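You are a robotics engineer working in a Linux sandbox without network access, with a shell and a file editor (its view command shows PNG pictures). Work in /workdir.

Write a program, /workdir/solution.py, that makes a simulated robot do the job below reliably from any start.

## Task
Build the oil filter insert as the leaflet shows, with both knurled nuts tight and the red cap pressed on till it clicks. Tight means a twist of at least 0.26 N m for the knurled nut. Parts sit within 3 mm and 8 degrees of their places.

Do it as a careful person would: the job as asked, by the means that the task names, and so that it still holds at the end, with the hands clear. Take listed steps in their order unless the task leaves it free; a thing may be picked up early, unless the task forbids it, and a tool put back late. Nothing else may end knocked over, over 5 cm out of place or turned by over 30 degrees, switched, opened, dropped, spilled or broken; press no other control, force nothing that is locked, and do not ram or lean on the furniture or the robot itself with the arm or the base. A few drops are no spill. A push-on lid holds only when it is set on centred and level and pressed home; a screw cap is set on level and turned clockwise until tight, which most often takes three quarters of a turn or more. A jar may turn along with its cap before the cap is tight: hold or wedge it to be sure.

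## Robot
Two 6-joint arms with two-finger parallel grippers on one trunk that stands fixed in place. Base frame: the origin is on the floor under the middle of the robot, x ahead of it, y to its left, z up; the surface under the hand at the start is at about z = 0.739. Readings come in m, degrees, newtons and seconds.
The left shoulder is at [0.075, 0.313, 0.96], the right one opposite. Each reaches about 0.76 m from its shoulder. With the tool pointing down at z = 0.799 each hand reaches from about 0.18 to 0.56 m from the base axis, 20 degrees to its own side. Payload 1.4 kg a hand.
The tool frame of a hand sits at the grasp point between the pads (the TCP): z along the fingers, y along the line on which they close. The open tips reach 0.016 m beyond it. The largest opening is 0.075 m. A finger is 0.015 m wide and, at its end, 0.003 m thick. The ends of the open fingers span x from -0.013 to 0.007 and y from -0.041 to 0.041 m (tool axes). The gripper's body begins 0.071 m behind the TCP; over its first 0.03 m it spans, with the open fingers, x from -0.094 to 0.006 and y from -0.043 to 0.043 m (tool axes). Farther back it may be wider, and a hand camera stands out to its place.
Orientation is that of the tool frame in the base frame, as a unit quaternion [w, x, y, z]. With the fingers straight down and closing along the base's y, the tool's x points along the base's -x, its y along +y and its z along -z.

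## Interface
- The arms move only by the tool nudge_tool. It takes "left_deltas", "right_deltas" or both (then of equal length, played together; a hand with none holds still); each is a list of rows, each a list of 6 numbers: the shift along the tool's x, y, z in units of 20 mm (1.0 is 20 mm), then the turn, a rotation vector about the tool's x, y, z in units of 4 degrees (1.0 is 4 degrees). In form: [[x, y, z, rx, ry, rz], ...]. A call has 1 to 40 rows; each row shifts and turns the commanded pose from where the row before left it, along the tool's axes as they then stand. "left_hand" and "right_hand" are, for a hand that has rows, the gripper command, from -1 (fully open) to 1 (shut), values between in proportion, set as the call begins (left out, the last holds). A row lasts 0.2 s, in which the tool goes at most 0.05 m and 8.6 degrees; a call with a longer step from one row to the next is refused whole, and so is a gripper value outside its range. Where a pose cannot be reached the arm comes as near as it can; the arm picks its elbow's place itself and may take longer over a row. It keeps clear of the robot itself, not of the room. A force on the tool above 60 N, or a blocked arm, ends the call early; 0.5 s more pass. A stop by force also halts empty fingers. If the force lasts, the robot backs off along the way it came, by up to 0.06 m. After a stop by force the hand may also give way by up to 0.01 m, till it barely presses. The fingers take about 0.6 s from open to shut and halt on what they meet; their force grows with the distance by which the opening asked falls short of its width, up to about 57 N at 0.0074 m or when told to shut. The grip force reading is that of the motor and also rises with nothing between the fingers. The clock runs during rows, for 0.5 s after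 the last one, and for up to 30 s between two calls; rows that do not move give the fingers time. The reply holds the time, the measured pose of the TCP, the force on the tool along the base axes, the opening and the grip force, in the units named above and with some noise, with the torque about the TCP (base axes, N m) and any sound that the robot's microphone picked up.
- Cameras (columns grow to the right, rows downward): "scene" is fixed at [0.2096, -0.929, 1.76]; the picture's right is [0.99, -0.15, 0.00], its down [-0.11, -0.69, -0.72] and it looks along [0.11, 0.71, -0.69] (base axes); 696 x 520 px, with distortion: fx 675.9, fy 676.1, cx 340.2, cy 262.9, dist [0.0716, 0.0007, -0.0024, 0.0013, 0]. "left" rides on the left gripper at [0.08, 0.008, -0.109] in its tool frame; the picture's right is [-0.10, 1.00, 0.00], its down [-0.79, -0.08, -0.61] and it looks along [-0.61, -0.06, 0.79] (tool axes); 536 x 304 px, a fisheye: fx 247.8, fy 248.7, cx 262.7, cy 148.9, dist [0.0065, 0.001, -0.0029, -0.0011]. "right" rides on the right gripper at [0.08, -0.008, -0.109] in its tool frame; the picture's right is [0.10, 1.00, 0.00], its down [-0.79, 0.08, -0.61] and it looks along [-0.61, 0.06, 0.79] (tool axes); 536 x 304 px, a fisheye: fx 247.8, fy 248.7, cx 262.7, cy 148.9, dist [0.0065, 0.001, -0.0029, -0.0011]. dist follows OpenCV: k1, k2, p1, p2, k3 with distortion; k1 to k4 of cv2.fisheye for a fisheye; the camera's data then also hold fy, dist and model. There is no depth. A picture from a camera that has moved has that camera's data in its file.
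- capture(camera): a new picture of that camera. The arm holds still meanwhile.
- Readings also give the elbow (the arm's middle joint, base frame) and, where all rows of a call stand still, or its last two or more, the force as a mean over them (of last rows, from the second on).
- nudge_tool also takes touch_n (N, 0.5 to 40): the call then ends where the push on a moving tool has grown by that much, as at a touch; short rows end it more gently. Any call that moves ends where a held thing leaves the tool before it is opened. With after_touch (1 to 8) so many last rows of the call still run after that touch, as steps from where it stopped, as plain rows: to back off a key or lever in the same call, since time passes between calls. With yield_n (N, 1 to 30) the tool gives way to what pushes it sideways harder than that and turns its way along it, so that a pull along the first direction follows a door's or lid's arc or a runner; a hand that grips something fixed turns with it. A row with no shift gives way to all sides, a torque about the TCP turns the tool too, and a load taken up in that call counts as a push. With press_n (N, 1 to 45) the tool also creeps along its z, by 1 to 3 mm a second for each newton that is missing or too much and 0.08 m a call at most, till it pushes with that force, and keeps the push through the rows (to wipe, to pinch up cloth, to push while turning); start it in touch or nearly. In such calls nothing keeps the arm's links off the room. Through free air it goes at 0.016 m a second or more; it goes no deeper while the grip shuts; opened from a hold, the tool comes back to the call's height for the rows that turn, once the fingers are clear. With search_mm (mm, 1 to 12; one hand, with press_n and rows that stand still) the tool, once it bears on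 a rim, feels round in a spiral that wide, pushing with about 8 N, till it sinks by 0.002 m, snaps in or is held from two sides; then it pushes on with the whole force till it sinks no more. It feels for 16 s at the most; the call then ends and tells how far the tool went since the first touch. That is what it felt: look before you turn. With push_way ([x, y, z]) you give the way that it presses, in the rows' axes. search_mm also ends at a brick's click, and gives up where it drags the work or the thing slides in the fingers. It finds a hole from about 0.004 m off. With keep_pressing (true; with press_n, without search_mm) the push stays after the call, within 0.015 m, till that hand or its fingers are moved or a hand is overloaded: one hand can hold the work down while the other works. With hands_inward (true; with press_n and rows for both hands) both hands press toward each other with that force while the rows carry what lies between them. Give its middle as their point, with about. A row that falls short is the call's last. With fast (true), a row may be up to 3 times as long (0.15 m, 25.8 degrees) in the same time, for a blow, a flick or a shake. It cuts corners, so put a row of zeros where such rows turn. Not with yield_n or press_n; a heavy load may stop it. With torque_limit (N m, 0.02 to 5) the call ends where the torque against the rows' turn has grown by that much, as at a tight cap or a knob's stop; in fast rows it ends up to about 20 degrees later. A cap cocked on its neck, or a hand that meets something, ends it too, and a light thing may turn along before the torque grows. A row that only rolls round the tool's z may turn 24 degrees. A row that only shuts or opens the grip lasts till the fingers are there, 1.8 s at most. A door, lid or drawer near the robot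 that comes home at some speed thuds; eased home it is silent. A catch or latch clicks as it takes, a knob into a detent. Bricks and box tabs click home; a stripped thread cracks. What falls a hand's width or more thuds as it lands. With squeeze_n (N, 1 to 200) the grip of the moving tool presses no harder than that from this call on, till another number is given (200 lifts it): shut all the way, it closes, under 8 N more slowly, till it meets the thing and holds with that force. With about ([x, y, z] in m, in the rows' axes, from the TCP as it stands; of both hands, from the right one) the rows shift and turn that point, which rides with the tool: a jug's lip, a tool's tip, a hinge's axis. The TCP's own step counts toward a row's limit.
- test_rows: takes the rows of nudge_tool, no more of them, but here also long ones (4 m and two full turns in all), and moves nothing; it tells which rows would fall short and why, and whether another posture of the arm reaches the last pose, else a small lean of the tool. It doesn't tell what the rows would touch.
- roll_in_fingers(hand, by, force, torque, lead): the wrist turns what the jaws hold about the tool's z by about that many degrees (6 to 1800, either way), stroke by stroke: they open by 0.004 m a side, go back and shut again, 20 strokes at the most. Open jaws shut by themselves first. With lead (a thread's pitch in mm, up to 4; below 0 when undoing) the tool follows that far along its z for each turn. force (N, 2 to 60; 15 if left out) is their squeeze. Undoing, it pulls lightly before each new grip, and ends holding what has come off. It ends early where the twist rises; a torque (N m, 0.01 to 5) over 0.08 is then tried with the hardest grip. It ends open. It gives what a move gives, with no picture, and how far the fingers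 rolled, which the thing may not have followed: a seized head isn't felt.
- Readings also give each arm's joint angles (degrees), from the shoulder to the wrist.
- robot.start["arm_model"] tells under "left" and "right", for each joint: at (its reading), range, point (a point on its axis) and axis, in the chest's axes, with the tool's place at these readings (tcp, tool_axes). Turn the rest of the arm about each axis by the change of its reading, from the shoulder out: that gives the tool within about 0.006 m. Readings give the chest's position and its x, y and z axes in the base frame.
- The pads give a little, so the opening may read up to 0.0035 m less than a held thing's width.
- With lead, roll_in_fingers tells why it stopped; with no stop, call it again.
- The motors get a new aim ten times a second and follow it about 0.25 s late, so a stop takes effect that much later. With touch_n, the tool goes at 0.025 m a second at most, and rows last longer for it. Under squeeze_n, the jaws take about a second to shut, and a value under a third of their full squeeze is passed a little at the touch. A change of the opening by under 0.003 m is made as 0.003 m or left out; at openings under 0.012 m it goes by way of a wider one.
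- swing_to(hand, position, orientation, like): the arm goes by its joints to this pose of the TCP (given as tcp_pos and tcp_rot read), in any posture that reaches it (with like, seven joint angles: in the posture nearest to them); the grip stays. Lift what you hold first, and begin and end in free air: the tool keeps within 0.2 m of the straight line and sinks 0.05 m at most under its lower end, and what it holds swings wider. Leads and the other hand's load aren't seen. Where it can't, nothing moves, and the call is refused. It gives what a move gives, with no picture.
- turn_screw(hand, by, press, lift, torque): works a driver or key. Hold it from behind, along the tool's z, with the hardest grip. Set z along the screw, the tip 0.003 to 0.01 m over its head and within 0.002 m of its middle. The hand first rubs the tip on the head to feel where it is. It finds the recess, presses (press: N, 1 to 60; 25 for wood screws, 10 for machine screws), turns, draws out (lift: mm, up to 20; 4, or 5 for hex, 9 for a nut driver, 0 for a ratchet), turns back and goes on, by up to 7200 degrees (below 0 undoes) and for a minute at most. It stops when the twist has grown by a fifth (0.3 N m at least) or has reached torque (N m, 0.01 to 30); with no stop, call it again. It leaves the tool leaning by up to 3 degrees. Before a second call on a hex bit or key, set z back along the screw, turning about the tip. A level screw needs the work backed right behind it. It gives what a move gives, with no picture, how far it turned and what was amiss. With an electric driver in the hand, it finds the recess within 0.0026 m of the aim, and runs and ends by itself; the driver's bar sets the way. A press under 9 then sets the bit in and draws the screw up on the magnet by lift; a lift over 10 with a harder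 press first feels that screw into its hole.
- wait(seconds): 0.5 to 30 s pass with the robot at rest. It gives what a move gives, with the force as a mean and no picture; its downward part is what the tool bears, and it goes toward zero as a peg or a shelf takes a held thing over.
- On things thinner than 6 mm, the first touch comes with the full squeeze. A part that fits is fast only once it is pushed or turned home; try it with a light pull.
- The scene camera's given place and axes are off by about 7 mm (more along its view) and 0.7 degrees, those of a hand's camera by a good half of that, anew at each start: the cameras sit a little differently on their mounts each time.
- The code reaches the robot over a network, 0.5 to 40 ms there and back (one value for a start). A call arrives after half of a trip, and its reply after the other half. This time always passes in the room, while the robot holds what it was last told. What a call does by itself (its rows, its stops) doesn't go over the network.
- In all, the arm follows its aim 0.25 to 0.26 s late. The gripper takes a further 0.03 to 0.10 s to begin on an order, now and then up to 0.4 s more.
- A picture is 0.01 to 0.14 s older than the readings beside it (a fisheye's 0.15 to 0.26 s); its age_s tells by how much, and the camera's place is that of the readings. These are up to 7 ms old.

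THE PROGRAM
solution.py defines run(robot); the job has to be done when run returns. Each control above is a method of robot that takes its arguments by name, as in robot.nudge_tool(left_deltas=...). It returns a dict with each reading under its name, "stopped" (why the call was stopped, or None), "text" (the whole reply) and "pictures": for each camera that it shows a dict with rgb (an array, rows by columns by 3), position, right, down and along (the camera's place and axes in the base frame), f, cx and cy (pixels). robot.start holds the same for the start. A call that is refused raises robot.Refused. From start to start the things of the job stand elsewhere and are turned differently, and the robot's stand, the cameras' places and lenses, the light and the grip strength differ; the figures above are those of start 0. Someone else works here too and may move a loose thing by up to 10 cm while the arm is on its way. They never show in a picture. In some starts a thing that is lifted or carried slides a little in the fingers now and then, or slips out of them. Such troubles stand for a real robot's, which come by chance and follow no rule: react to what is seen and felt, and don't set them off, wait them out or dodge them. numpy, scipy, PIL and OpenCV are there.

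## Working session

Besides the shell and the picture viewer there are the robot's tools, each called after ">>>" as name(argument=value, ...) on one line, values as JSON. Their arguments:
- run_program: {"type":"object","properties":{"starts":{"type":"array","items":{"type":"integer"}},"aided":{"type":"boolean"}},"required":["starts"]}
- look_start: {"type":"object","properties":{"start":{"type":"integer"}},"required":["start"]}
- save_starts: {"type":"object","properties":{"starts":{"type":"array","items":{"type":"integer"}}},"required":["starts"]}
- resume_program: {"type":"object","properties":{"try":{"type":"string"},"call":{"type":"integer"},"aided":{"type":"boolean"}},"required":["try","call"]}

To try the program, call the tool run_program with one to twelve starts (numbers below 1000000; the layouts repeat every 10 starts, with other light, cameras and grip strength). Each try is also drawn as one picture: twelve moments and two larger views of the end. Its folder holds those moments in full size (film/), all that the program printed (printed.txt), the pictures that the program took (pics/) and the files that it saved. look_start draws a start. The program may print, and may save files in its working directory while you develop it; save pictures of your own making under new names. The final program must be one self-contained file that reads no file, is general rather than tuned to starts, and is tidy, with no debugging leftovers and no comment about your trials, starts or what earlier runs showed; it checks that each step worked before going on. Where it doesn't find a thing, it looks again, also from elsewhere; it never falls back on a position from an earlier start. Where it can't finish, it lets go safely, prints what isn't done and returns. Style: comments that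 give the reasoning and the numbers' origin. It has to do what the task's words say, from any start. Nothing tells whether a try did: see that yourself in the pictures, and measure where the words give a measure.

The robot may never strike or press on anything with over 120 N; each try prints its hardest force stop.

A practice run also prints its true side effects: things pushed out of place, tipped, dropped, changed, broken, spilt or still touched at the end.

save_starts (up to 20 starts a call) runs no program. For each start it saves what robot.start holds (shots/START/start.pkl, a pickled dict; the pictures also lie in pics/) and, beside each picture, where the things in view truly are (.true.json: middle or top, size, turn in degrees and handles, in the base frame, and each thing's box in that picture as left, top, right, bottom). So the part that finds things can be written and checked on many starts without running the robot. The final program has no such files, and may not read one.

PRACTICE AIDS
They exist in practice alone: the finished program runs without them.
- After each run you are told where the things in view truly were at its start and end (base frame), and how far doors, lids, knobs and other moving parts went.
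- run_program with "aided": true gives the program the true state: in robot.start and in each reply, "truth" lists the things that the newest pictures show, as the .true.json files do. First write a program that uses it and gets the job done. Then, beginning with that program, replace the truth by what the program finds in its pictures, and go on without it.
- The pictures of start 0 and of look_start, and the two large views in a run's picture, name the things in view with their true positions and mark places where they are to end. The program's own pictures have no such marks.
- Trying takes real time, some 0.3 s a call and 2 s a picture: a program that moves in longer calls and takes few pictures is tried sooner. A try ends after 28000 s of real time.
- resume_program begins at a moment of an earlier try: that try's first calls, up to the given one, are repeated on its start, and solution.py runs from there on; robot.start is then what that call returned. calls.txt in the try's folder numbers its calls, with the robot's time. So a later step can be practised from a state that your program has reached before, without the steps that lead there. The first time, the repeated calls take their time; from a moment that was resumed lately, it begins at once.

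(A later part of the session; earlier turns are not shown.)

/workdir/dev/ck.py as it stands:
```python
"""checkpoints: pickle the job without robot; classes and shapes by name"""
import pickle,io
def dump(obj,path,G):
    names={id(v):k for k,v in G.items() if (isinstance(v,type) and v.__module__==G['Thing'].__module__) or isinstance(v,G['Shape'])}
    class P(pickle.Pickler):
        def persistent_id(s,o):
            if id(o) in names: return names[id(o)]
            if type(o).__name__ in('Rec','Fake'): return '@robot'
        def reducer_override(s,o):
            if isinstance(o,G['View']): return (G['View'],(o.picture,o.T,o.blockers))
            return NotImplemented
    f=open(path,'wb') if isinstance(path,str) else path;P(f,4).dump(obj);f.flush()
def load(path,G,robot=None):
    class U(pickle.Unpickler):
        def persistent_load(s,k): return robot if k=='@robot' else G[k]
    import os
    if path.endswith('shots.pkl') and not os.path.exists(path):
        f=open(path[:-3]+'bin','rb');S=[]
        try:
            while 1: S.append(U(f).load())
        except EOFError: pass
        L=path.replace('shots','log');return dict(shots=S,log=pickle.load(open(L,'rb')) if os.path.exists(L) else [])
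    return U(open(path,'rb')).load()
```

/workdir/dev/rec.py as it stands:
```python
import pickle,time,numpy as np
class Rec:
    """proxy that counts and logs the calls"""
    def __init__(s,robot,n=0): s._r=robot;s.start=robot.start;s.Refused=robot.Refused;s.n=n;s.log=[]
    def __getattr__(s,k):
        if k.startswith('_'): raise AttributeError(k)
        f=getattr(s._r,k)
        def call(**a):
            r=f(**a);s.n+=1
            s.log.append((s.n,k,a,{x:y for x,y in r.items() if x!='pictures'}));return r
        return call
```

```bash
cd /workdir; cat src/k_job.py src/f_arm.py
```

```text
# ---------------------------------------------------------------- the job

class Job(Handling):
    ATTEMPTS = 8  # at one seat, before giving up
    # A free nut reads 0.05 N m, and readings scatter by 0.1: FIRM is safely past the 0.26 asked
    # for. Pads that creep before that have to show ENOUGH, which is less than they gave in motion.
    FIRM, ENOUGH = 0.44, 0.29

    def __init__(self, robot):
        super().__init__(robot)
        self.fast = []  # nuts that are tight, and the cap once it has clicked

    def to_do(self):
        return [seat for seat in self.seats
                if seat not in self.things or seat.shape in (NUT, CAP) and seat not in self.fast]

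    def build(self):
        self.get_ready()
        self.look_around()
        attempts, in_doubt = collections.Counter(), False
        while self.to_do() or in_doubt:
            seat = (self.to_do() or self.seats[-1:])[0]
            # The plate covers all that went before, so that is looked over first.
            in_doubt |= seat.shape is PLATE and not attempts[seat]
            attempts[seat] += 1
            if attempts[seat] > 2 * self.ATTEMPTS:
                raise Trouble(f"too many attempts at the {seat.shape.name}")
            try:
                if in_doubt:
                    self.free_hands()
                    self.look_around(seat.shape)
                    in_doubt = False
                else:
                    self.work_on(seat)
            except Trouble as trouble:
                print(f"Looking again, since {trouble}.")
                say(' TROUBLE', self.arms[0].robot.n, trouble)
                in_doubt = True

    def work_on(self, seat):
        if seat.shape is NUT and seat in self.things:
            return self.tighten(seat)
        if seat in self.things:
            _, arm, index, _ = self.plan([seat], seat)
            self.grasp(arm, seat, index)
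            return self.click_on(arm)
        arm = self.fetch(seat)
        # A hand that leans far gives way at the wrist and cannot press; it takes the cap anew.
        if seat.shape is CAP and arm.held is seat and lean_of(arm.tool) > 138 * DEG:
            return self.click_on(arm)
        self.let_go(arm)

    def fetch(self, seat):
        """Sets a part in the seat, or down on its way there; returns the arm, which still holds it."""
        loose = [thing for thing in self.things if thing.shape is seat.shape and thing not in self.seats]
        if not loose:
            raise Trouble(f"no loose {seat.shape.name} is to be seen")
        in_the_way = [thing for thing in loose if norm(thing.middle[:2]) < BASE.radius]
        thing, arm, index, place = self.plan(in_the_way or loose, seat)
        say(arm.robot.n, seat.shape.name[:5], arm.name[0], '%.0f/%.0f' % (LEANS[index[1]] / DEG, seat.shape.holds[index[0]] * 1e3), '' if place is seat else 'STOPOVER', end='')
        self.fast = [other for other in self.fast if other is not seat]
        self.grasp(arm, thing, index)
        self.lift(arm, thing, 4 * MM)
        for listener in self.arms:
            listener.heard = ""
        self.put(arm, place)
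        return arm

    def strokes(self, nut):
        """The arm that turns the nut best, its grasp, and the headings at which a stroke starts and ends."""
        order, options = np.argsort(-wrap(SPINS)), []
        for arm in self.arms:
            cost = rate_grasps(Space(arm, self.posts(arm)), nut, NARROW + MM)[0]
            for lean, grasp, row in zip(LEANS, grasp_poses(NUT)[0, :, 0], cost):
                for fits, run in itertools.groupby(order, lambda k: row[k] < 0.7):
                    run = wrap(SPINS[list(run)])
                    half = min(np.ptp(run) / 2, 66 * DEG)
                    if fits and half > 10 * DEG:
                        options.append((half - 0.6 * abs(lean), arm, grasp, run.mean() + half, run.mean() - half))
        if not options:
            raise Trouble("no hand can turn the nut")
        return max(options, key=lambda option: option[0])[1:]

    def tighten(self, seat):
        """Runs a nut down by its six turns, stroke by stroke: the leaning hand swings round the rod."""
        nut = Thing(NUT, upright([*seat.place[:2], PLATE_TOP + MM]))
        arm, grasp, first, last = self.strokes(nut)
        at = lambda heading: upright(nut.place, heading) @ grasp
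        arc = lambda a, b, step: at(np.linspace(a, b, int(abs(a - b) / step) + 2)[1:])
        heading = lambda T: yaw_of(T @ inv(grasp))
        opening = 2 * (NUT.radius + NARROW + MM)
        self.stand_aside(self.other(arm))
        self.go_near(arm, at(first), opening)
        arm.approach(at(first), (14, 5))
        say(arm.robot.n, 'stroke', arm.name, round(180 - lean_of(grasp) / DEG), round(first / DEG), round(last / DEG), end='')
        turns, peaks = 0, []  # peaks are the twists reached since the nut last ran freely
        # Joint friction alone can pass 0.2 N m, so before the last turn it takes more to count.
        while turns < 9 and len(peaks) < 8 and sum(peak > self.FIRM for peak in peaks) < 1 + (turns < 5.5):
            arm.rest(4, opening=0)
            if abs(arm.width - 2 * NUT.radius) > 4 * MM:
                raise Trouble("the fingers missed the nut")
            step, limit = (3 * DEG, 0.2) if turns > 5.5 or peaks else (6 * DEG, 0.4)
            stopped = arm.trace(arc(first, last, step), torque_limit=limit)
            reached = heading(arm.tool)
            turns += max(first - reached, 10 * DEG) / (2 * np.pi)
            peaks = peaks if first - reached < 45 * DEG else []
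            # The faster the turn, the more twist creeping pads pass on.
            onward = np.arange(reached, last, -(2 + len(peaks) / 2) * DEG)[1:9]
            if stopped and len(onward):
                say('\n  turns %.2f' % turns, arm.robot.n, end='')
                peaks = [peak for peak in peaks + [self.twist(arm, at(onward))] if peak > 0.2]
            arm.rest(3, opening=opening)
            arm.trace(arc(heading(arm.target), first, 6 * DEG))
            arm.droop = (arm.droop + arm.meant - arm.q) / 2
        self.withdraw(arm)
        if max(peaks, default=0) < self.ENOUGH:
            raise Trouble("the nut does not get tight")
        seat.T = upright([*seat.place[:2], PLATE_TOP])
        self.fast.append(seat)

    def twist(self, arm, poses):
        """Turns on through the poses till the twist is firm; returns the most that two readings in a row gave."""
        readings, most = [0], 0
        for T in poses:
            arm.trace([T])
            readings.append(arm.reply[arm.name + "_ft_torque"][2])
            say(' %.2f' % readings[-1], NUTYAW(arm), end='')
            most = max(most, np.mean(readings[-2:]))
            if most > self.FIRM or readings[-1] > 0.6 or (len(readings) > 4 and most < 0.15):
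                break
        arm.glide(arm.tool)
        return most

    def click_on(self, arm):
        """Presses the held cap on, harder each time till it clicks, and lets it go. The fingers keep
        it level. The same push frees a shaft that sticks in the plate."""
        cap, give = arm.held, 2 * MM  # of pads and links, under the 6 N that keep the cap down in between
        arm.bear(-6, 2)
        for force in (22, 36, 48, 48):  # a push fit takes up to 38 N, and the links' give costs a tenth
            arm.push(force)
            self.raise_top(arm.carried[2, 3] + give - cap.place[2])
            note(str(force), offset(arm.carried, pose(CAP_LEVEL * EZ)), arm.heard)
            arm.glide(shifted(cap.T, -give * EZ) @ inv(arm.grip))
            if any("snap" in listener.heard for listener in self.arms) and cap.place[2] < CAP_LEVEL + 4 * MM and force > PRESS:
                self.raise_top(CAP_LEVEL - cap.place[2])
                self.fast.append(cap)
                return self.let_go(arm)
        raise Trouble("the cap did not click")


def run(robot):
    job = Job(robot)
    try:
        job.build()
    except Trouble as trouble:
        print(f"Giving up: {trouble}.")
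    try:
        job.free_hands()
        for arm in job.arms:
            job.stand_aside(arm)
    except Trouble as trouble:
        print(f"The hands are not clear: {trouble}.")
    left = [seat.shape.name + (" (set on, but not fast)" if seat in job.things else "") for seat in job.to_do()]
    print("Not done: " + ", ".join(left) + "." if left else "The oil filter insert is built.")

# ---------------------------------------------------------------- one arm

class Arm:
    """Moves one arm in the world. Postures q are joint readings, with the right arm's signs."""
    ROW_SHIFT, ROW_TURN = 28 * MM, 6 * DEG  # well inside a row's limits of 50 mm and 8.6 degrees
    # Friction lets a motor trail its aim by up to SLACK, and its gears let the link trail the
    # motor by up to LASH. Both were measured by moving the joints to and fro.
    SLACK = np.array([0.12, 0.3, 0.2, 0.17, 0.17, 0.15]) * DEG
    LASH = np.array([0.115, 0, 0, 0, 0.07, 0.04]) * DEG
    STIFFNESS = np.array([80, 80, 80, 10, 10, 10])  # N m per radian, from torque against deflection
    REST = 3  # still rows at the end of a move; with fewer the arm is still swinging when read

    def __init__(self, robot, name, world):
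        self.robot, self.name, self.side = robot, name, 1 if name == "left" else -1
        self.foot = np.array(robot.start["chest position"]) + [0.06, 0.3 * self.side, 0]
        self.lash, self.opening = np.zeros(6), OPEN
        self.load = 0.0  # the upward force on the held thing, or with the fingertips, that the aim allows for
        self.heard = ""
        self.read(robot.start)
        self.forget_aim()
        self.first_picture = robot.start["pictures"][name]
        mount = inv(self.read_pose) @ given_pose(self.first_picture)
        self.model = ArmModel(pose(self.foot - world), mount)
        self.held, self.grip = None, None  # the thing in the fingers, and its pose in the tool's frame

    def read(self, reply):
        """Takes in a reply. Joint angles and tool pose are both rounded, so they are merged."""
        self.reply = reply
        self.width = reply[self.name + "_width"]
        self.heard += reply.get("heard") or ""
        w, *xyz = reply[self.name + "_tcp_rot"]
        self.read_pose = pose(reply[self.name + "_tcp_pos"], Rotation.from_quat([*xyz, w]).as_matrix())
        q = np.delete(reply[self.name + "_joint angles"], 2) * DEG
        if self.side > 0:
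            q = q * [-1, 1, 1, 1, -1, -1] + [0, 0, 0, 0, np.pi, 0]
        T, points, axes = chain(q)
        J = motion_per_joint(points, axes, T[:3, 3])
        rounding = np.diag(np.r_[[0.1 * MM] * 3, [0.04 * DEG] * 3] ** 2) / (0.035 * DEG) ** 2
        self.motors = q + J.T @ np.linalg.solve(J @ J.T + rounding, offset(self.read_pose, shifted(T, self.foot)))

    @property
    def q(self):
        return self.motors - self.lash

    @property
    def lead(self):
        return self.slack + self.lash

    @property
    def tool(self):
        return self.model.tool(self.q)

    @property
    def carried(self):
        return self.tool @ self.grip

    def send(self, postures, opening=None, **options):
        """One row for each posture. Tells whether a torque limit ended the move."""
        if opening is not None:
            self.opening = opening
            options[self.name + "_hand"] = float(np.clip(1 - 2 * opening / OPEN, -1, 1))
        for first in range(0, len(postures), 40):
            part = np.vstack([self.aim, postures[first:first + 40]])
            T = chain(part)[0]
            steps = inv(T[:-1]) @ T[1:]
            rows = np.c_[steps[:, :3, 3] / (20 * MM), rot_log(steps[:, :3, :3]) / (4 * DEG)]
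            options[self.name + "_deltas"] = rows.round(5).tolist()
            before = self.motors
            try:
                self.read(self.robot.nudge_tool(**options))
            except self.robot.Refused as refusal:
                raise Trouble(f"the {self.name} arm refused a move: {refusal}") from refusal
            self.take_up(part, before)
            stopped = self.reply["stopped"]
            if stopped:
                self.forget_aim()
            self.check_hold()
            if stopped and "torque_limit" not in options:
                raise Trouble(f"the {self.name} arm was {stopped}")
            if stopped:
                return True
        return False

    def check_hold(self):
        if self.held and self.width < 6 * MM:
            name, self.held, self.load = self.held.shape.name, None, 0.0
            raise Trouble(f"the {name} slipped out of the fingers")

    def take_up(self, aims, before):
        """Keeps track of slack and lash along a path of aims, which moved the motors from before."""
        path = []
        for aim in aims[1:]:
            self.aim, self.slack = aim, np.clip(self.slack + aim - self.aim, -self.SLACK, self.SLACK)
            path.append(aim - self.slack)
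        for step in np.diff([before, *(path - path[-1] + self.motors)], axis=0):
            self.lash = np.clip(self.lash + step, -self.LASH, self.LASH)

    def forget_aim(self):
        """After a stop, the robot aims at where the arm is."""
        self.aim, (self.slack, self.droop) = self.motors, np.zeros((2, 6))
        self.load = max(self.load, 0.0)

    def strain(self, q):
        """How far the soft joints give way to the load at the posture q."""
        T, points, axes = self.model.links(q)
        at = point(T @ self.grip, self.held.shape.height / 2 * EZ) if self.held else point(T, FINGERTIP)
        return motion_per_joint(points, axes, at)[2] * self.load / self.STIFFNESS

    @property
    def meant(self):
        """The posture that the aim stands for; droop is by how much the arm misses it."""
        return self.aim - self.lead - self.strain(self.q)

    @property
    def target(self):
        """Where the tool would be if nothing but the load acted on it."""
        return self.model.tool(self.meant - self.droop)

    def bear(self, load, step=1.0):
        """Takes up a load by step newtons a row, without moving. A load below 0 presses down."""
        rows, unloaded = int(abs(load - self.load) / step) + 2, self.aim - self.strain(self.q)
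        self.load = load
        ramp = list(np.linspace(self.aim, unloaded + self.strain(self.q), rows))
        return self.send(ramp[1:] + ramp[-1:] * self.REST)

    def push(self, force):
        """Presses down with that force for a moment. Kept up, more than 30 N count as a blocked arm."""
        load, unloaded = self.load, self.aim - self.strain(self.q)
        self.load = -force
        peak, self.load = unloaded + self.strain(self.q), load
        self.send(self.rows_to(self.aim, peak) + [peak] + self.rows_to(peak, self.aim) + [self.aim] * self.REST)

    def rest(self, rows=1, **options):
        return self.send([self.aim] * rows, **options)

    def rows_to(self, a, b):
        """Postures from a to b that start and end gently."""
        T = chain(np.linspace(a, b, 9))[0]
        steps = inv(T[:-1]) @ T[1:]
        count = 8 * max(norm(steps[:, :3, 3], axis=1).max() / self.ROW_SHIFT,
                        norm(rot_log(steps[:, :3, :3]), axis=1).max() / self.ROW_TURN)
        speed = np.r_[0.3, 0.7, np.ones(int(count)), 0.7, 0.3]
        return list(a + np.outer(np.cumsum(speed) / speed.sum(), b - a))

    def follow(self, corners, **options):
        """Goes through free air by way of these postures."""
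        corners = [self.aim, *(q + self.strain(q) for q in corners)]
        rows = [q for a, b in zip(corners, corners[1:]) for q in self.rows_to(a, b)]
        self.send(rows + rows[-1:] * self.REST, **options)
        if abs(self.q - self.meant).max() > 4 * DEG:
            self.forget_aim()
            raise Trouble(f"the {self.name} arm fell short")
        # The robot's own aim is not told, and rounding lets this copy of it drift.
        self.aim = self.aim + (0.1 if self.held else 0.4) * (self.q - self.meant)
        self.droop = self.meant - self.q

    def line(self, T, start, step):
        """Poses along the straight line from the pose start to T."""
        d = offset(T, start)
        count = int(max(norm(d[:3]) / step, norm(d[3:]) / self.ROW_TURN) + 0.999) or 1
        return [moved(start, d * k / count) for k in range(1, count + 1)]

    def aims_for(self, poses):
        """The aims that take the tool through the poses. They lead it by the dead band."""
        q, room = self.model.joints(np.array([self.target, *poses]))
        if room[1:].min() < min(room[0], 0) - 1 * DEG:
            raise Trouble(f"the {self.name} arm does not reach there")
        rows, lead, most = [], self.lead, self.SLACK + self.LASH
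        for posture, step in zip(q[1:], np.diff(q, axis=0)):
            lead = np.clip(lead + 8 * step, -most, most)
            rows.append(self.meant + posture - q[0] + lead + self.strain(posture))
        return rows

    def trace(self, poses, **options):
        """Takes the tool through the poses, one a row."""
        rows = self.aims_for(poses)
        return self.send(rows + rows[-1:] * self.REST, **options)

    def land(self, T):
        """Goes to T in three rows and hands the held thing's weight over to what is under it there.
        Otherwise the soft wrist would spring up when it lets go."""
        rows = self.aims_for([moved(self.target, offset(T, self.target) * k / 3) for k in (1, 2, 3, 3)])
        rows.append(rows[-1] - self.strain(self.model.joints(T)[0]))
        self.load = 0.0
        self.send(rows)

    def glide(self, T, step=8 * MM, **options):
        """Goes along a straight line to T, by at most step a row."""
        return self.trace(self.line(T, self.target, step), **options)

    def approach(self, T, legs, back=None):
        """Glides to T through free air. Every call ends half a millimetre off at random, so the
        droop is averaged over stops at these distances (mm) before T; going back would add slack."""
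        back = unit(self.target[:3, 3] - T[:3, 3]) if back is None else back
        for count, left in enumerate((*legs, 0)):
            self.glide(shifted(T, back * left * MM))
            self.droop = self.droop + (self.meant - self.q - self.droop) / (1.4 + 0.5 * count)

    def view(self, picture):
        return View(picture, self.model.camera(self.q), hand_blockers(self.width, self.model.mount))

    def look(self):
        """A new picture. It is a quarter of a second old, so the arm first stands that long."""
        self.read(self.robot.wait(seconds=0.5))
        self.check_hold()
        return self.view(self.robot.capture(camera=self.name)["pictures"][self.name])

    def balls(self, q, width, loaded=True):
        """The hand, the arm's links and the held thing as balls in the world, for each posture."""
        T, points, axes = self.model.links(q)
        own = hand_balls(width)
        if self.held and loaded:
            load = self.held.shape.balls
            own = np.vstack([own, np.c_[apply(self.grip, load[:, :3]), load[:, 3]]])
        motor = points[..., 4:5, :] - 30 * MM * axes[..., 4:5, :]  # the fifth joint's stands out along its axis
        centres = np.concatenate([apply(T, own[:, :3]), LINK_BALLS @ points[..., 1:5, :], motor], -2)
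        return centres, np.r_[own[:, 3], [LINK_RADIUS] * (len(LINK_BALLS) + 1)]


# Balls on the links, as blends of shoulder, elbow, wrist and the hand's hub.
LINK_RADIUS = 45 * MM
LINK_BALLS = np.vstack([np.linspace([0.4, 0.6, 0, 0], [0, 1, 0, 0], 2),
                        np.linspace([0, 0.8, 0.2, 0], [0, 0, 1, 0], 5), [0, 0, 0.5, 0.5]])
```

```bash
cd /workdir; cat src/c_parts.py; cat dev/main_a.py dev/main_l.py tmp/exp.py
```

```text
# ---------------------------------------------------------------- the kit
# For clearance, what stands on the bench is a set of posts: upright boxes with rounded corners,
# as rows of x, y, yaw, half length, half width, rounding radius and top.

def post(centre, radius, top, half=(0, 0), yaw=0.0):
    return np.array([[centre[0], centre[1], yaw, *half, radius, top]])


def ball_row(a, b, radius, count):
    return np.c_[np.linspace(a, b, count), np.full(count, radius)]


class Shape:
    """A part that is round about its z axis, measured in mm from its lowest point.

    sections are (from z, to z, radius there, radius here), circles are (z, radius) of the rims and
    colour borders that show, bores are (z, radius) of dark holes; more is any further outline.
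    face is the height of the edges by which it is searched for, holds are the heights at which
    the fingers may take it, with their tips above floor, period is the turn after which it looks
    and fits the same, tilts are the angles of its axis at which it can rest on a flat top, and
    warm are the sections of brass, bronze or red plastic.
    """

    def __init__(self, name, sections, circles=(), bores=(), more=(), sides=None,
                 face=0, holds=(), floor=0, period=0, tilts=(0,), warm=(), paint=None, close_up=None):
        self.name, self.face, self.holds, self.period = name, face * MM, np.array(holds) * MM, period * DEG
        self.sections, self.floor, self.paint = np.array(sections, float) * MM, floor * MM, paint
        self.sides = self.sections if sides is None else self.sections[list(sides)]
        self.height, self.radius = self.sections[:, 1].max(), self.sections[:, 2:].max()
        edges = [circle_edge(r * MM, z * MM) for z, r in circles]
        edges += [circle_edge(r * MM, z * MM, brighter=1) for z, r in bores]
        self.edges = np.vstack(edges + list(more) + [np.zeros((0, 10))])
        self.close_up = self.edges if close_up is None else np.vstack(close_up)
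        self.balls = np.vstack([self.section_balls(*section) for section in self.sections])
        self.rests = [self.resting(tilt * DEG) for tilt in tilts]
        self.rim = self.rim_points(warm)

    def rim_points(self, warm):
        """Opposite pairs of points on the silhouette: z, radius, angle from its side toward its top
        end, and 1 where the part is warmer in colour than the bench, or -1."""
        rows, slim = [], self.height > 4 * self.radius
        for k, (low, high, r0, r1) in enumerate(self.sections):
            count, warmth = int((high - low) / min(18 * MM, self.height / 3) + 0.75), 1 if k in warm else -1
            rows += [(low + t * (high - low), r0 + t * (r1 - r0), angle, warmth)
                     for t in (np.arange(count) + 0.5) / count for angle in (0, np.pi)]
        foot, head = self.sections[[0, -1] if slim else [self.sections[:, 2].argmax()] * 2]
        for angle in np.linspace(0, np.pi, 3 if slim else 5 + int(self.radius / (13 * MM)))[1:-1]:
            rows += [(foot[0], foot[2], angle - np.pi, warmth), (head[1], head[3], angle, warmth)]
        return np.array(rows)

    def resting(self, tilt):
        """The pose with that tilt in which the middle is over the origin and the lowest point at 0."""
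        lowest = (self.sections[:, :2] * np.cos(tilt) - self.sections[:, 2:] * np.sin(tilt)).min()
        return pose([-self.height / 2 * np.sin(tilt), 0, -lowest], turn(1, tilt))

    @staticmethod
    def section_balls(low, high, *radii):
        radius, half = max(radii), (high - low) / 2
        if half >= radius:
            return ball_row((low + radius) * EZ, (high - radius) * EZ, radius, int(2 * half / radius))
        half = max(half, 3 * MM)
        centres = np.vstack([ring(r, int(r / (2 * MM)) + 3, low + half)
                             for r in np.arange(radius - half, 0, -16 * MM)] + [(low + half) * EZ])
        return np.c_[centres, np.full(len(centres), half)]

    def width_at(self, z):
        """What the pads, 8 mm to either side of z, close on."""
        low, high = self.sections[:, :2].T
        return 2 * self.sections[(low < z + 8 * MM) & (high > z - 8 * MM), 2:].max()

    def columns(self, T, grow=0.0):
        low, high, radius = self.sections[:, 0], self.sections[:, 1], self.sections[:, 2:]
        radius = radius.max(1) if grow >= 0 else radius.min(1)
        return np.c_[T[:3, 3] + np.outer(low - grow, T[:3, 2]), np.tile(T[:3, 2], (len(low), 1)),
                     high - low + 2 * grow, radius + grow]

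    def posts(self, T):
        axis, rows = T[:3, 2], []
        level = norm(axis[:2])
        if self.radius > self.height and level > 0.04:  # a leaning disc fills little of its box
            return np.vstack([post(centre, radius, centre[2] + radius)
                              for centre, radius in zip(apply(T, self.balls[:, :3]), self.balls[:, 3])])
        for low, high, *radii in self.sections:
            middle, half = point(T, (low + high) / 2 * EZ), (high - low) / 2
            top = middle[2] + half * abs(axis[2]) + max(radii) * level
            # Seen from above, a leaning cylinder is a box whose corners are the rounder the steeper it is.
            corner = max(radii) * abs(axis[2])
            rows.append(post(middle, corner, top, (half * level, max(radii) - corner),
                             np.arctan2(axis[1], axis[0])))
        return np.vstack(rows)

    def outline(self, view, T, others=()):
        """The edges that show in the view with the thing at T among other columns."""
        eye = point(inv(T), view.eye)
        far, bearing = np.hypot(eye[0], eye[1]) + 1e-9, np.arctan2(eye[1], eye[0])
        edges = [self.close_up if norm(eye) < 0.27 else self.edges]
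        for low, high, r0, r1 in self.sides:
            grazing = (r0 + (eye[2] - low) * (r1 - r0) / (high - low)) / far
            for side in (-1, 1) if abs(grazing) < 0.9 else ():
                out = turn(2, bearing + side * np.arccos(grazing))[:, 0]
                edges.append(line_edge(out * r0 + EZ * low, out * r1 + EZ * high, out))
        outline = carried(T, np.vstack(edges))
        hiding = np.vstack([self.columns(T, -0.15 * MM), np.reshape(others, (-1, 8))])
        return outline[view.sees(outline[:, :3], hiding)]

    def tint(self, views, T, others=()):
        """About 1 where the views show the shape's paint, if it has any, with the thing at T."""
        if self.paint is None:
            return 1.0
        spots, hue = apply(T, self.paint[0]), self.paint[1]
        light = np.vstack([sample(v.light, v.pixels(spots))[v.sees(spots, others)] for v in views] + [np.ones(3)])
        return np.median(np.log(light + DARKNESS) @ hue)


class Block(Shape):
    """A rack: a box on the bench, with its half sides and its top in mm."""

    def __init__(self, name, half, top, period):
        self.half = np.array(half) * MM
        super().__init__(name, [(0, top, min(half), min(half))], more=[box_edge(self.half, top * MM)],
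                         sides=[], face=top, period=period)

    def posts(self, T):
        return post(T[:3, 3], 0, self.height, self.half, yaw_of(T))


class Thing:
    """A shape at its pose T. It has to rise by depth to come free of what it sits in or on; on
    the way down, the close fit begins at the height mouth."""

    def __init__(self, shape, T, depth=0.0, mouth=None):
        self.shape, self.T, self.depth, self.mouth = shape, T, depth, depth if mouth is None else mouth

    @property
    def place(self):
        return self.T[:3, 3]

    @property
    def middle(self):
        return point(self.T, self.shape.height / 2 * EZ)


def gear_teeth():
    """24 teeth between the radii of 23 and 27 mm; the first is 4.5 degrees from the square's axis."""
    angles = (15 * np.arange(24)[:, None] + 4.5 + [-4.7, -1.7, 1.7, 4.7]).ravel() * DEG
    corners = turn(2, angles)[:, :, 0] * np.tile([23, 27, 27, 23], 24)[:, None] * MM + 14 * MM * EZ
    along = unit(np.roll(corners, -1, 0) - corners)
    return np.c_[(np.roll(corners, -1, 0) + corners) / 2, along, np.cross(along, EZ), np.zeros(96)]


def square_edges(levels):
    """The edges of each face of a square post, given as (z, half side) in mm."""
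    edges = []
    for (low, a), (high, b) in zip(levels, levels[1:]):
        corners = np.array([[a, -a, low], [a, a, low], [b, b, high], [b, -b, high]]) * MM
        out = unit(np.array([high - low, 0, a - b]))
        edges += [line_edge(corners[k - 1], corners[k], out, 0, 0.7 * MM) for k in range(3)]
    return np.vstack([carried(upright(0 * EZ, yaw * DEG), np.vstack(edges)) for yaw in range(0, 360, 90)])


# Weights for the logarithms of red, green and blue light. They give 1 for a pale red cap and for
# the plate's yellow rings, and about 0 for grey steel; wood and brass give about 0 with RED, too.
RED, YELLOW = np.array([1, -1.6, 0.6]) / 1.3, np.array([0.5, 0.5, -1]) / 1.1
DISC_TOP, PLATE_TOP, CAP_LEVEL = 40 * MM, 146 * MM, 178 * MM
PITCH_RADIUS = 60 * MM
STATIONS = ring(PITCH_RADIUS, 10, phase=np.pi / 2)[:, :2]
ROD_PLACES, SOCKETS = STATIONS[[0, 5]], STATIONS[[1, 2, 3, 4, 6, 7, 8, 9]]
BASE = Shape("base", [(8, 40, 78, 78)], circles=[(40, 78)], bores=[(40, 12.5)], sides=[],
             more=[circle_edge(8.5 * MM, DISC_TOP, s, 1) for s in SOCKETS])
BASE_FOOT = Block("base", (90, 90), 8, 90)
ROD = Shape("rod", [(0, 116, 4, 4), (116, 122, 4, 2)], circles=[(122, 2)])
RACK = Block("candle rack", (52.7, 52.7), 24, 90)
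HOLDER = Block("shaft holder", (26, 84), 32, 180)
BUSH = Shape("bush", [(0, 2, 10, 12), (2, 17, 12, 12), (17, 29, 18, 17.6)], sides=[1, 2],
             circles=[(2, 12), (17, 18), (29, 17.6)], bores=[(29, 8.4)], face=29, holds=[23], floor=17,
             tilts=[0, 180, 90, 68], warm=[0, 1, 2])
SHAFT = Shape("shaft", [(0, 26, 7, 7), (26, 32, 12, 12), (32, 106, 9, 9), (106, 138, 7, 7),
                        (138, 151, 6, 6), (151, 161, 2.5, 2.5)], sides=[0, 1, 2, 3],
              circles=[(26, 12), (32, 12), (106, 9), (138, 7)], holds=[70, 92, 122], period=90, tilts=[92.5, 0])
SQUARE = square_edges([(1, 5), (12, 5), (15, 2.5)])  # the shaft's, from the level of the gear's foot
CANDLE = Shape("candle", [(0, 16, 8, 8), (16, 24, 11, 11), (24, 108, 10.5, 10.5), (108, 116, 11, 11),
                          (116, 119, 7, 7), (119, 127, 7, 3)],
               circles=[(16, 11), (24, 11), (108, 11), (116, 11), (116, 7), (127, 3)], holds=[78, 98, 112],
               tilts=[90, 0], warm=[1, 3])
TUBE = Shape("tube", [(0, 100, 8, 8)], circles=[(0, 8), (100, 8)], bores=[(100, 5.2)],
             holds=[50, 70, 83, 94], tilts=[90, 0])
PLATE = Shape("top plate", [(0, 6, 75, 75), (6, 22, 17.5, 17.5)], circles=[(6, 75), (22, 17.5)],
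              bores=[(22, 7.6)], sides=[1], face=6, holds=[15], floor=6, period=180,
              more=[circle_edge(7.6 * MM, 6 * MM, s) for s in SOCKETS]
              + [circle_edge(r * MM, 6 * MM, s) for s in ROD_PLACES for r in (4.6, 9.3)],
              paint=(np.vstack([ring(7 * MM, 6, 6 * MM) + [*s, 0] for s in ROD_PLACES]), YELLOW))
NUT = Shape("nut", [(0, 4, 10, 10), (4, 16, 12.8, 12.8)], circles=[(0, 10), (4, 12.8), (16, 12.8)],
            bores=[(16, 4.2)], sides=[1], face=16, holds=[9], tilts=[0, 180, 90], warm=[0, 1])
GEAR_HOLE = box_edge((5.7 * MM, 5.7 * MM), 14 * MM, 1, 0.8 * MM)
GEAR = Shape("gear", [(0, 14, 27, 27)], circles=[(14, 24)], sides=[], face=14, holds=[8], period=90,
             more=[GEAR_HOLE], close_up=[GEAR_HOLE, gear_teeth()])
CAP = Shape("cap", [(0, 13, 9, 9), (13, 15, 9, 7)], circles=[(0, 9), (13, 9)], bores=[(0, 3)], sides=[0],
            face=13, holds=[8], paint=(ring(5 * MM, 8, 9 * MM), RED), tilts=[0, 180, 90], warm=[0, 1])
STOWAGE = {  # what each rack holds: shape, where its foot is, and how deep it sits, in mm
    RACK: [(CANDLE, (x, y, 8), 16) for x in (-28, 28) for y in (-28, 28)],
    HOLDER: [(SHAFT, (0, 0, 6), 26), (TUBE, (0, -58, 32), 23), (TUBE, (0, 58, 32), 23)]}
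WEIGHTS = {BUSH: 1.2, SHAFT: 2.4, CANDLE: 0.8, TUBE: 0.9, PLATE: 3.0, NUT: 0.5, GEAR: 1.9, CAP: 0.05}  # newtons
# Shaft and bush are both loose, and may rattle and leap for as long as the one is rocked on the
# other. So these parts are let go the moment they are down.
ON_SHAFT = (SHAFT, PLATE, GEAR, CAP)
STEPS = [  # the leaflet's: shape, places (the far candles first), and foot, depth and mouth in mm
    (BUSH, [(0, 0)], 23, 17, 17), (SHAFT, [(0, 0)], 26, 26, 26),
    (CANDLE, SOCKETS[np.argsort(-SOCKETS[:, 0])], 24, 16, 16), (TUBE, ROD_PLACES, 40, 122, 122),
    (PLATE, [(0, 0)], 140, 47, 35), (NUT, ROD_PLACES, 152.3, 9.7, 9.7),
    (GEAR, [(0, 0)], 162.5, 24.5, 12), (CAP, [(0, 0)], CAP_LEVEL / MM, 9, 9)]
KIT = {RACK: 2, HOLDER: 1, **{shape: len(places) for shape, places, *_ in STEPS}}
PRESS=0
import os
RNG=np.random.default_rng(int.from_bytes(os.urandom(4),'little'))
STATE={};X=open('/workdir/tmp/trials.txt','a');LAST=[None,None]
def state(arm):
    STATE.update({t['name']:t for t in arm.reply['truth']});b,s=STATE['bronze bush'],STATE['drive shaft']
    return np.r_[(np.array(s['centre'])-b['centre'])*1e3-[0,0,69],b['yaw'],s['yaw'],np.array(b['centre'])*1e3]
def mark(arm,tag,extra='',spin=6):
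    s=state(arm)
    if LAST[0] is None: LAST[:]=s,s
    d=abs(wrap(s[3:5]-LAST[0][3:5],360));ev=d[0]>4 or d[1]>spin;bad=abs(s[7]-LAST[1][7])>2 or np.hypot(*s[:2])>9
    print('x',tag,int(ev)+2*bad,'b%.1f s%.1f'%tuple(d),'xyz %.0f %.0f %.0f'%tuple(s[:3]),'yaws %.0f %.0f'%tuple(s[3:5]),extra,file=X,flush=True);LAST[0]=s
    if bad: raise KeyboardInterrupt
def quick(arm,poses,**o): arm.send(arm.aims_for(poses),**o)
exec(open('/workdir/tmp/exp.py').read())
@hook(Job,'build')
def _(old,b):
    try: experiment(b)
    except Trouble as e: mark(max(b.arms,key=lambda a:a.reply['clock']),'trouble',str(e)[:90])
    raise KeyboardInterrupt
def around(b,shaft):
    _,arm,index,_=b.plan([shaft],shaft);sh=shaft.shape
    T=shaft.T@grasp_poses(sh)[index];w=sh.width_at(sh.holds[index[0]]);say('grasp',index,w)
    b.stand_aside(b.other(arm));b.go_near(arm,T,w+13*MM);seen=b.confirm(arm,shaft,3*MM);T=seen@inv(shaft.T)@T
    arm.approach(T,(14,5));return arm,T,w
def rock(arm,T,w,count,tag):
    mark(arm,'start');arm.rest(2,opening=w+4*MM);mark(arm,'narrow','w %.1f'%(arm.width*1e3));a=(arm.width-w)/2+1.2*MM
    for k in range(count):
        quick(arm,[T@pose(s*a*EY) for s in(1,-1,0)]);mark(arm,tag,spin=12)
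def experiment(b):
    arm,T,w=around(b,b.seats[1]);rock(arm,T,w,40,'rock')
```

```bash
cd /workdir; cat dev/main_k.py dev/common.py
```

```text
import os
RNG=np.random.default_rng(int.from_bytes(os.urandom(4),'little'))
STATE={}
def state(arm):
    STATE.update({t['name']:t for t in arm.reply['truth']});b,s=STATE['bronze bush'],STATE['drive shaft']
    return np.r_[(np.array(s['centre'])-b['centre'])*1e3-[0,0,69],b['yaw'],s['yaw'],np.array(b['centre'])*1e3]
def stroke(arm,poses,still=0,unload=0,tail=0,head=0,load=0,**options):
    rows=[arm.aim]*head
    if load:
        arm.load=load;base=arm.meant+arm.strain(arm.q);rows.append(arm.aim+arm.strain(arm.q));start=arm.model.tool(base-arm.droop)
    else: base,start=arm.meant,arm.target
    q,room=arm.model.joints(np.array([start,*poses]));lead,most=arm.lead,arm.SLACK+arm.LASH
    for posture,step in zip(q[1:],np.diff(q,axis=0)):
        lead=np.clip(lead+8*step,-most,most);rows.append(base+posture-q[0]+lead+arm.strain(posture))
    last=rows[-1] if rows else arm.aim
    rows+=[last]*still
    if unload:
        rows+=list(np.linspace(last,last-arm.strain(q[-1]),unload+1)[1:]);arm.load=0.0
    arm.send(rows+rows[-1:]*tail,**options)
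exec(open('/workdir/tmp/exp.py').read())
@hook(Job,'put')
def _(old,b,arm,place):
    if place not in b.seats or place.shape not in(SHAFT,PLATE): return old(b,arm,place)
    goal0=b.line_up(arm,place,0*EZ);thing,grip0,weight=arm.held,arm.grip,arm.load
    opening=arm.width+2*NARROW+2*MM;last=state(arm);s0=last;X=open('/workdir/tmp/trials.txt','a')
    def mark(tag,extra=''):
        nonlocal last
        s=state(arm);d=abs(wrap(s[3:5]-last[3:5],360));ev=d[0]>4 or d[1]>6;bad=abs(s[7]-s0[7])>2 or np.hypot(*s[:2])>9
        print(place.shape.name[:3],tag,int(ev)+2*bad,'b%.1f s%.1f'%tuple(d),'xyz %.1f %.1f %.1f'%tuple(s[:3]),extra,file=X,flush=True);last=s
        if bad: raise KeyboardInterrupt
    for k in range(N):
        tag=RNG.choice(TAGS);goal=shifted(goal0,np.r_[RNG.normal(0,SIGMA,2),0]*MM)
        at=lambda h: shifted(goal,h*MM*EZ)@inv(arm.grip)
        err=lambda: 'off '+' '.join('%.1f'%x for x in offset(arm.carried,goal)*SC)
        phase='hover'
        try:
            if tag[0].isupper():
                for phase,act in held_trial(b,arm,tag,at,place,weight,k): act();mark(phase,err())
                continue
            arm.approach(at(place.mouth/MM+3),(5,2),EZ);mark(phase,err());phase=tag+'-in'
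            go_in(b,arm,tag,at,goal,place);mark(phase,err());phase=tag+'-open'
            if arm.carried[2,3]-goal[2,3]<6*MM:
                arm.held=None;release(arm,tag,opening);mark(phase);phase=tag+'-after'
                arm.glide(shifted(goal0@inv(grip0),2*MM*EZ));mark(phase,'gap %.1f'%(1e3*Space(arm,place.shape.posts(goal0)).gaps(arm.q[None],arm.width)[0,:-3].min()));phase='lift'
                arm.held,arm.grip=thing,inv(arm.tool)@goal0
            else: phase='liftcaught'
            top=place.depth/MM+8
            stroke(arm,[at(h) for h in(top*0.6,top)],head=2,load=0 if arm.load else weight,tail=2,opening=0);mark(phase)
            b.check_grip(arm);say()
        except Trouble as e:
            mark(phase,'TROUBLE '+str(e)[:90]);break
    raise KeyboardInterrupt
Job.look_around=lambda *a:None

import sys,pickle,time,copy,traceback; sys.path.insert(0,'/workdir/dev')
import ck
from rec import Rec
np.set_printoptions(precision=1,suppress=True,linewidth=200)
SC=np.r_[[1e3]*3,[1/DEG]*3]
LOG=open('log.txt','w');SHOTS=open('shots.bin','wb');PRESS=0;JOB=[None]
def say(*a,end='\n'): print(*a,end=end,file=LOG,flush=True)
def note(tag,d,*more): say(' '+tag,','.join('%.1f'%x for x in (d*SC)[:3]),*more,end='')
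def NUTYAW(arm): return ''
def hook(cls,name):
    def deco(f):
        old=getattr(cls,name);setattr(cls,name,lambda *a,**k:f(old,*a,**k))
    return deco
def checkpoint(b,name='ck'): ck.dump(b.__dict__,'%s%d.pkl'%(name,b.arms[0].robot.n),globals())
@hook(Arm,'look')
def _(old,a):
    v=old(a);b=JOB[0]
    ck.dump(dict(n=a.robot.n,arm=a.name,view=v,T0=v.T,tool=a.tool,width=a.width,things=[(t.shape,next((x.carried for x in b.arms if x.held is t),t.T)) for t in b.things],k=b.things.index(a.held) if a.held else None,truth=a.robot.log[-1][3].get('truth')),SHOTS,globals());return v
@hook(Job,'work_on')
def _(old,b,seat): checkpoint(b);old(b,seat);say()
@hook(Job,'take_stock')
def _(old,b,step):
    checkpoint(b,'st');say(b.arms[0].robot.n,'stock',len(b.views),end='');old(b,step);say(' lacking',[s.name for s in KIT if b.lacking(s)])
@hook(Job,'free_hands')
def _(old,b): checkpoint(b,'tr');old(b)
@hook(Job,'__init__')
def _(old,b,robot):
    JOB[0]=b
    if robot.n:
        b.__dict__=ck.load(RESUME,globals(),robot);skip=['get_ready']+['look_around']*('/st' not in RESUME)
        b.__dict__.setdefault('tried',[])
        for a in b.arms: a.read(robot.start)
        for k in skip:
            def once(*a,k=k,old=getattr(Job,k)):
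                setattr(Job,k,old)
                if k=='look_around' and '/tr' in RESUME: b.free_hands();b.look_around((b.to_do() or b.seats[-1:])[0].shape)
            setattr(Job,k,once)
    else: old(b,robot)
RESUME='/workdir/runs/'+open('/workdir/tmp/resume.txt').read().strip()+'.pkl'
real_run=run
def run(robot):
    robot=Rec(robot,int(RESUME.split('/')[-1][2:-4]) if robot.start.get('clock',9)>1 else 0)
    try: real_run(robot)
    except KeyboardInterrupt: pass
    finally: pickle.dump(robot.log,open('log.pkl','wb'))
```

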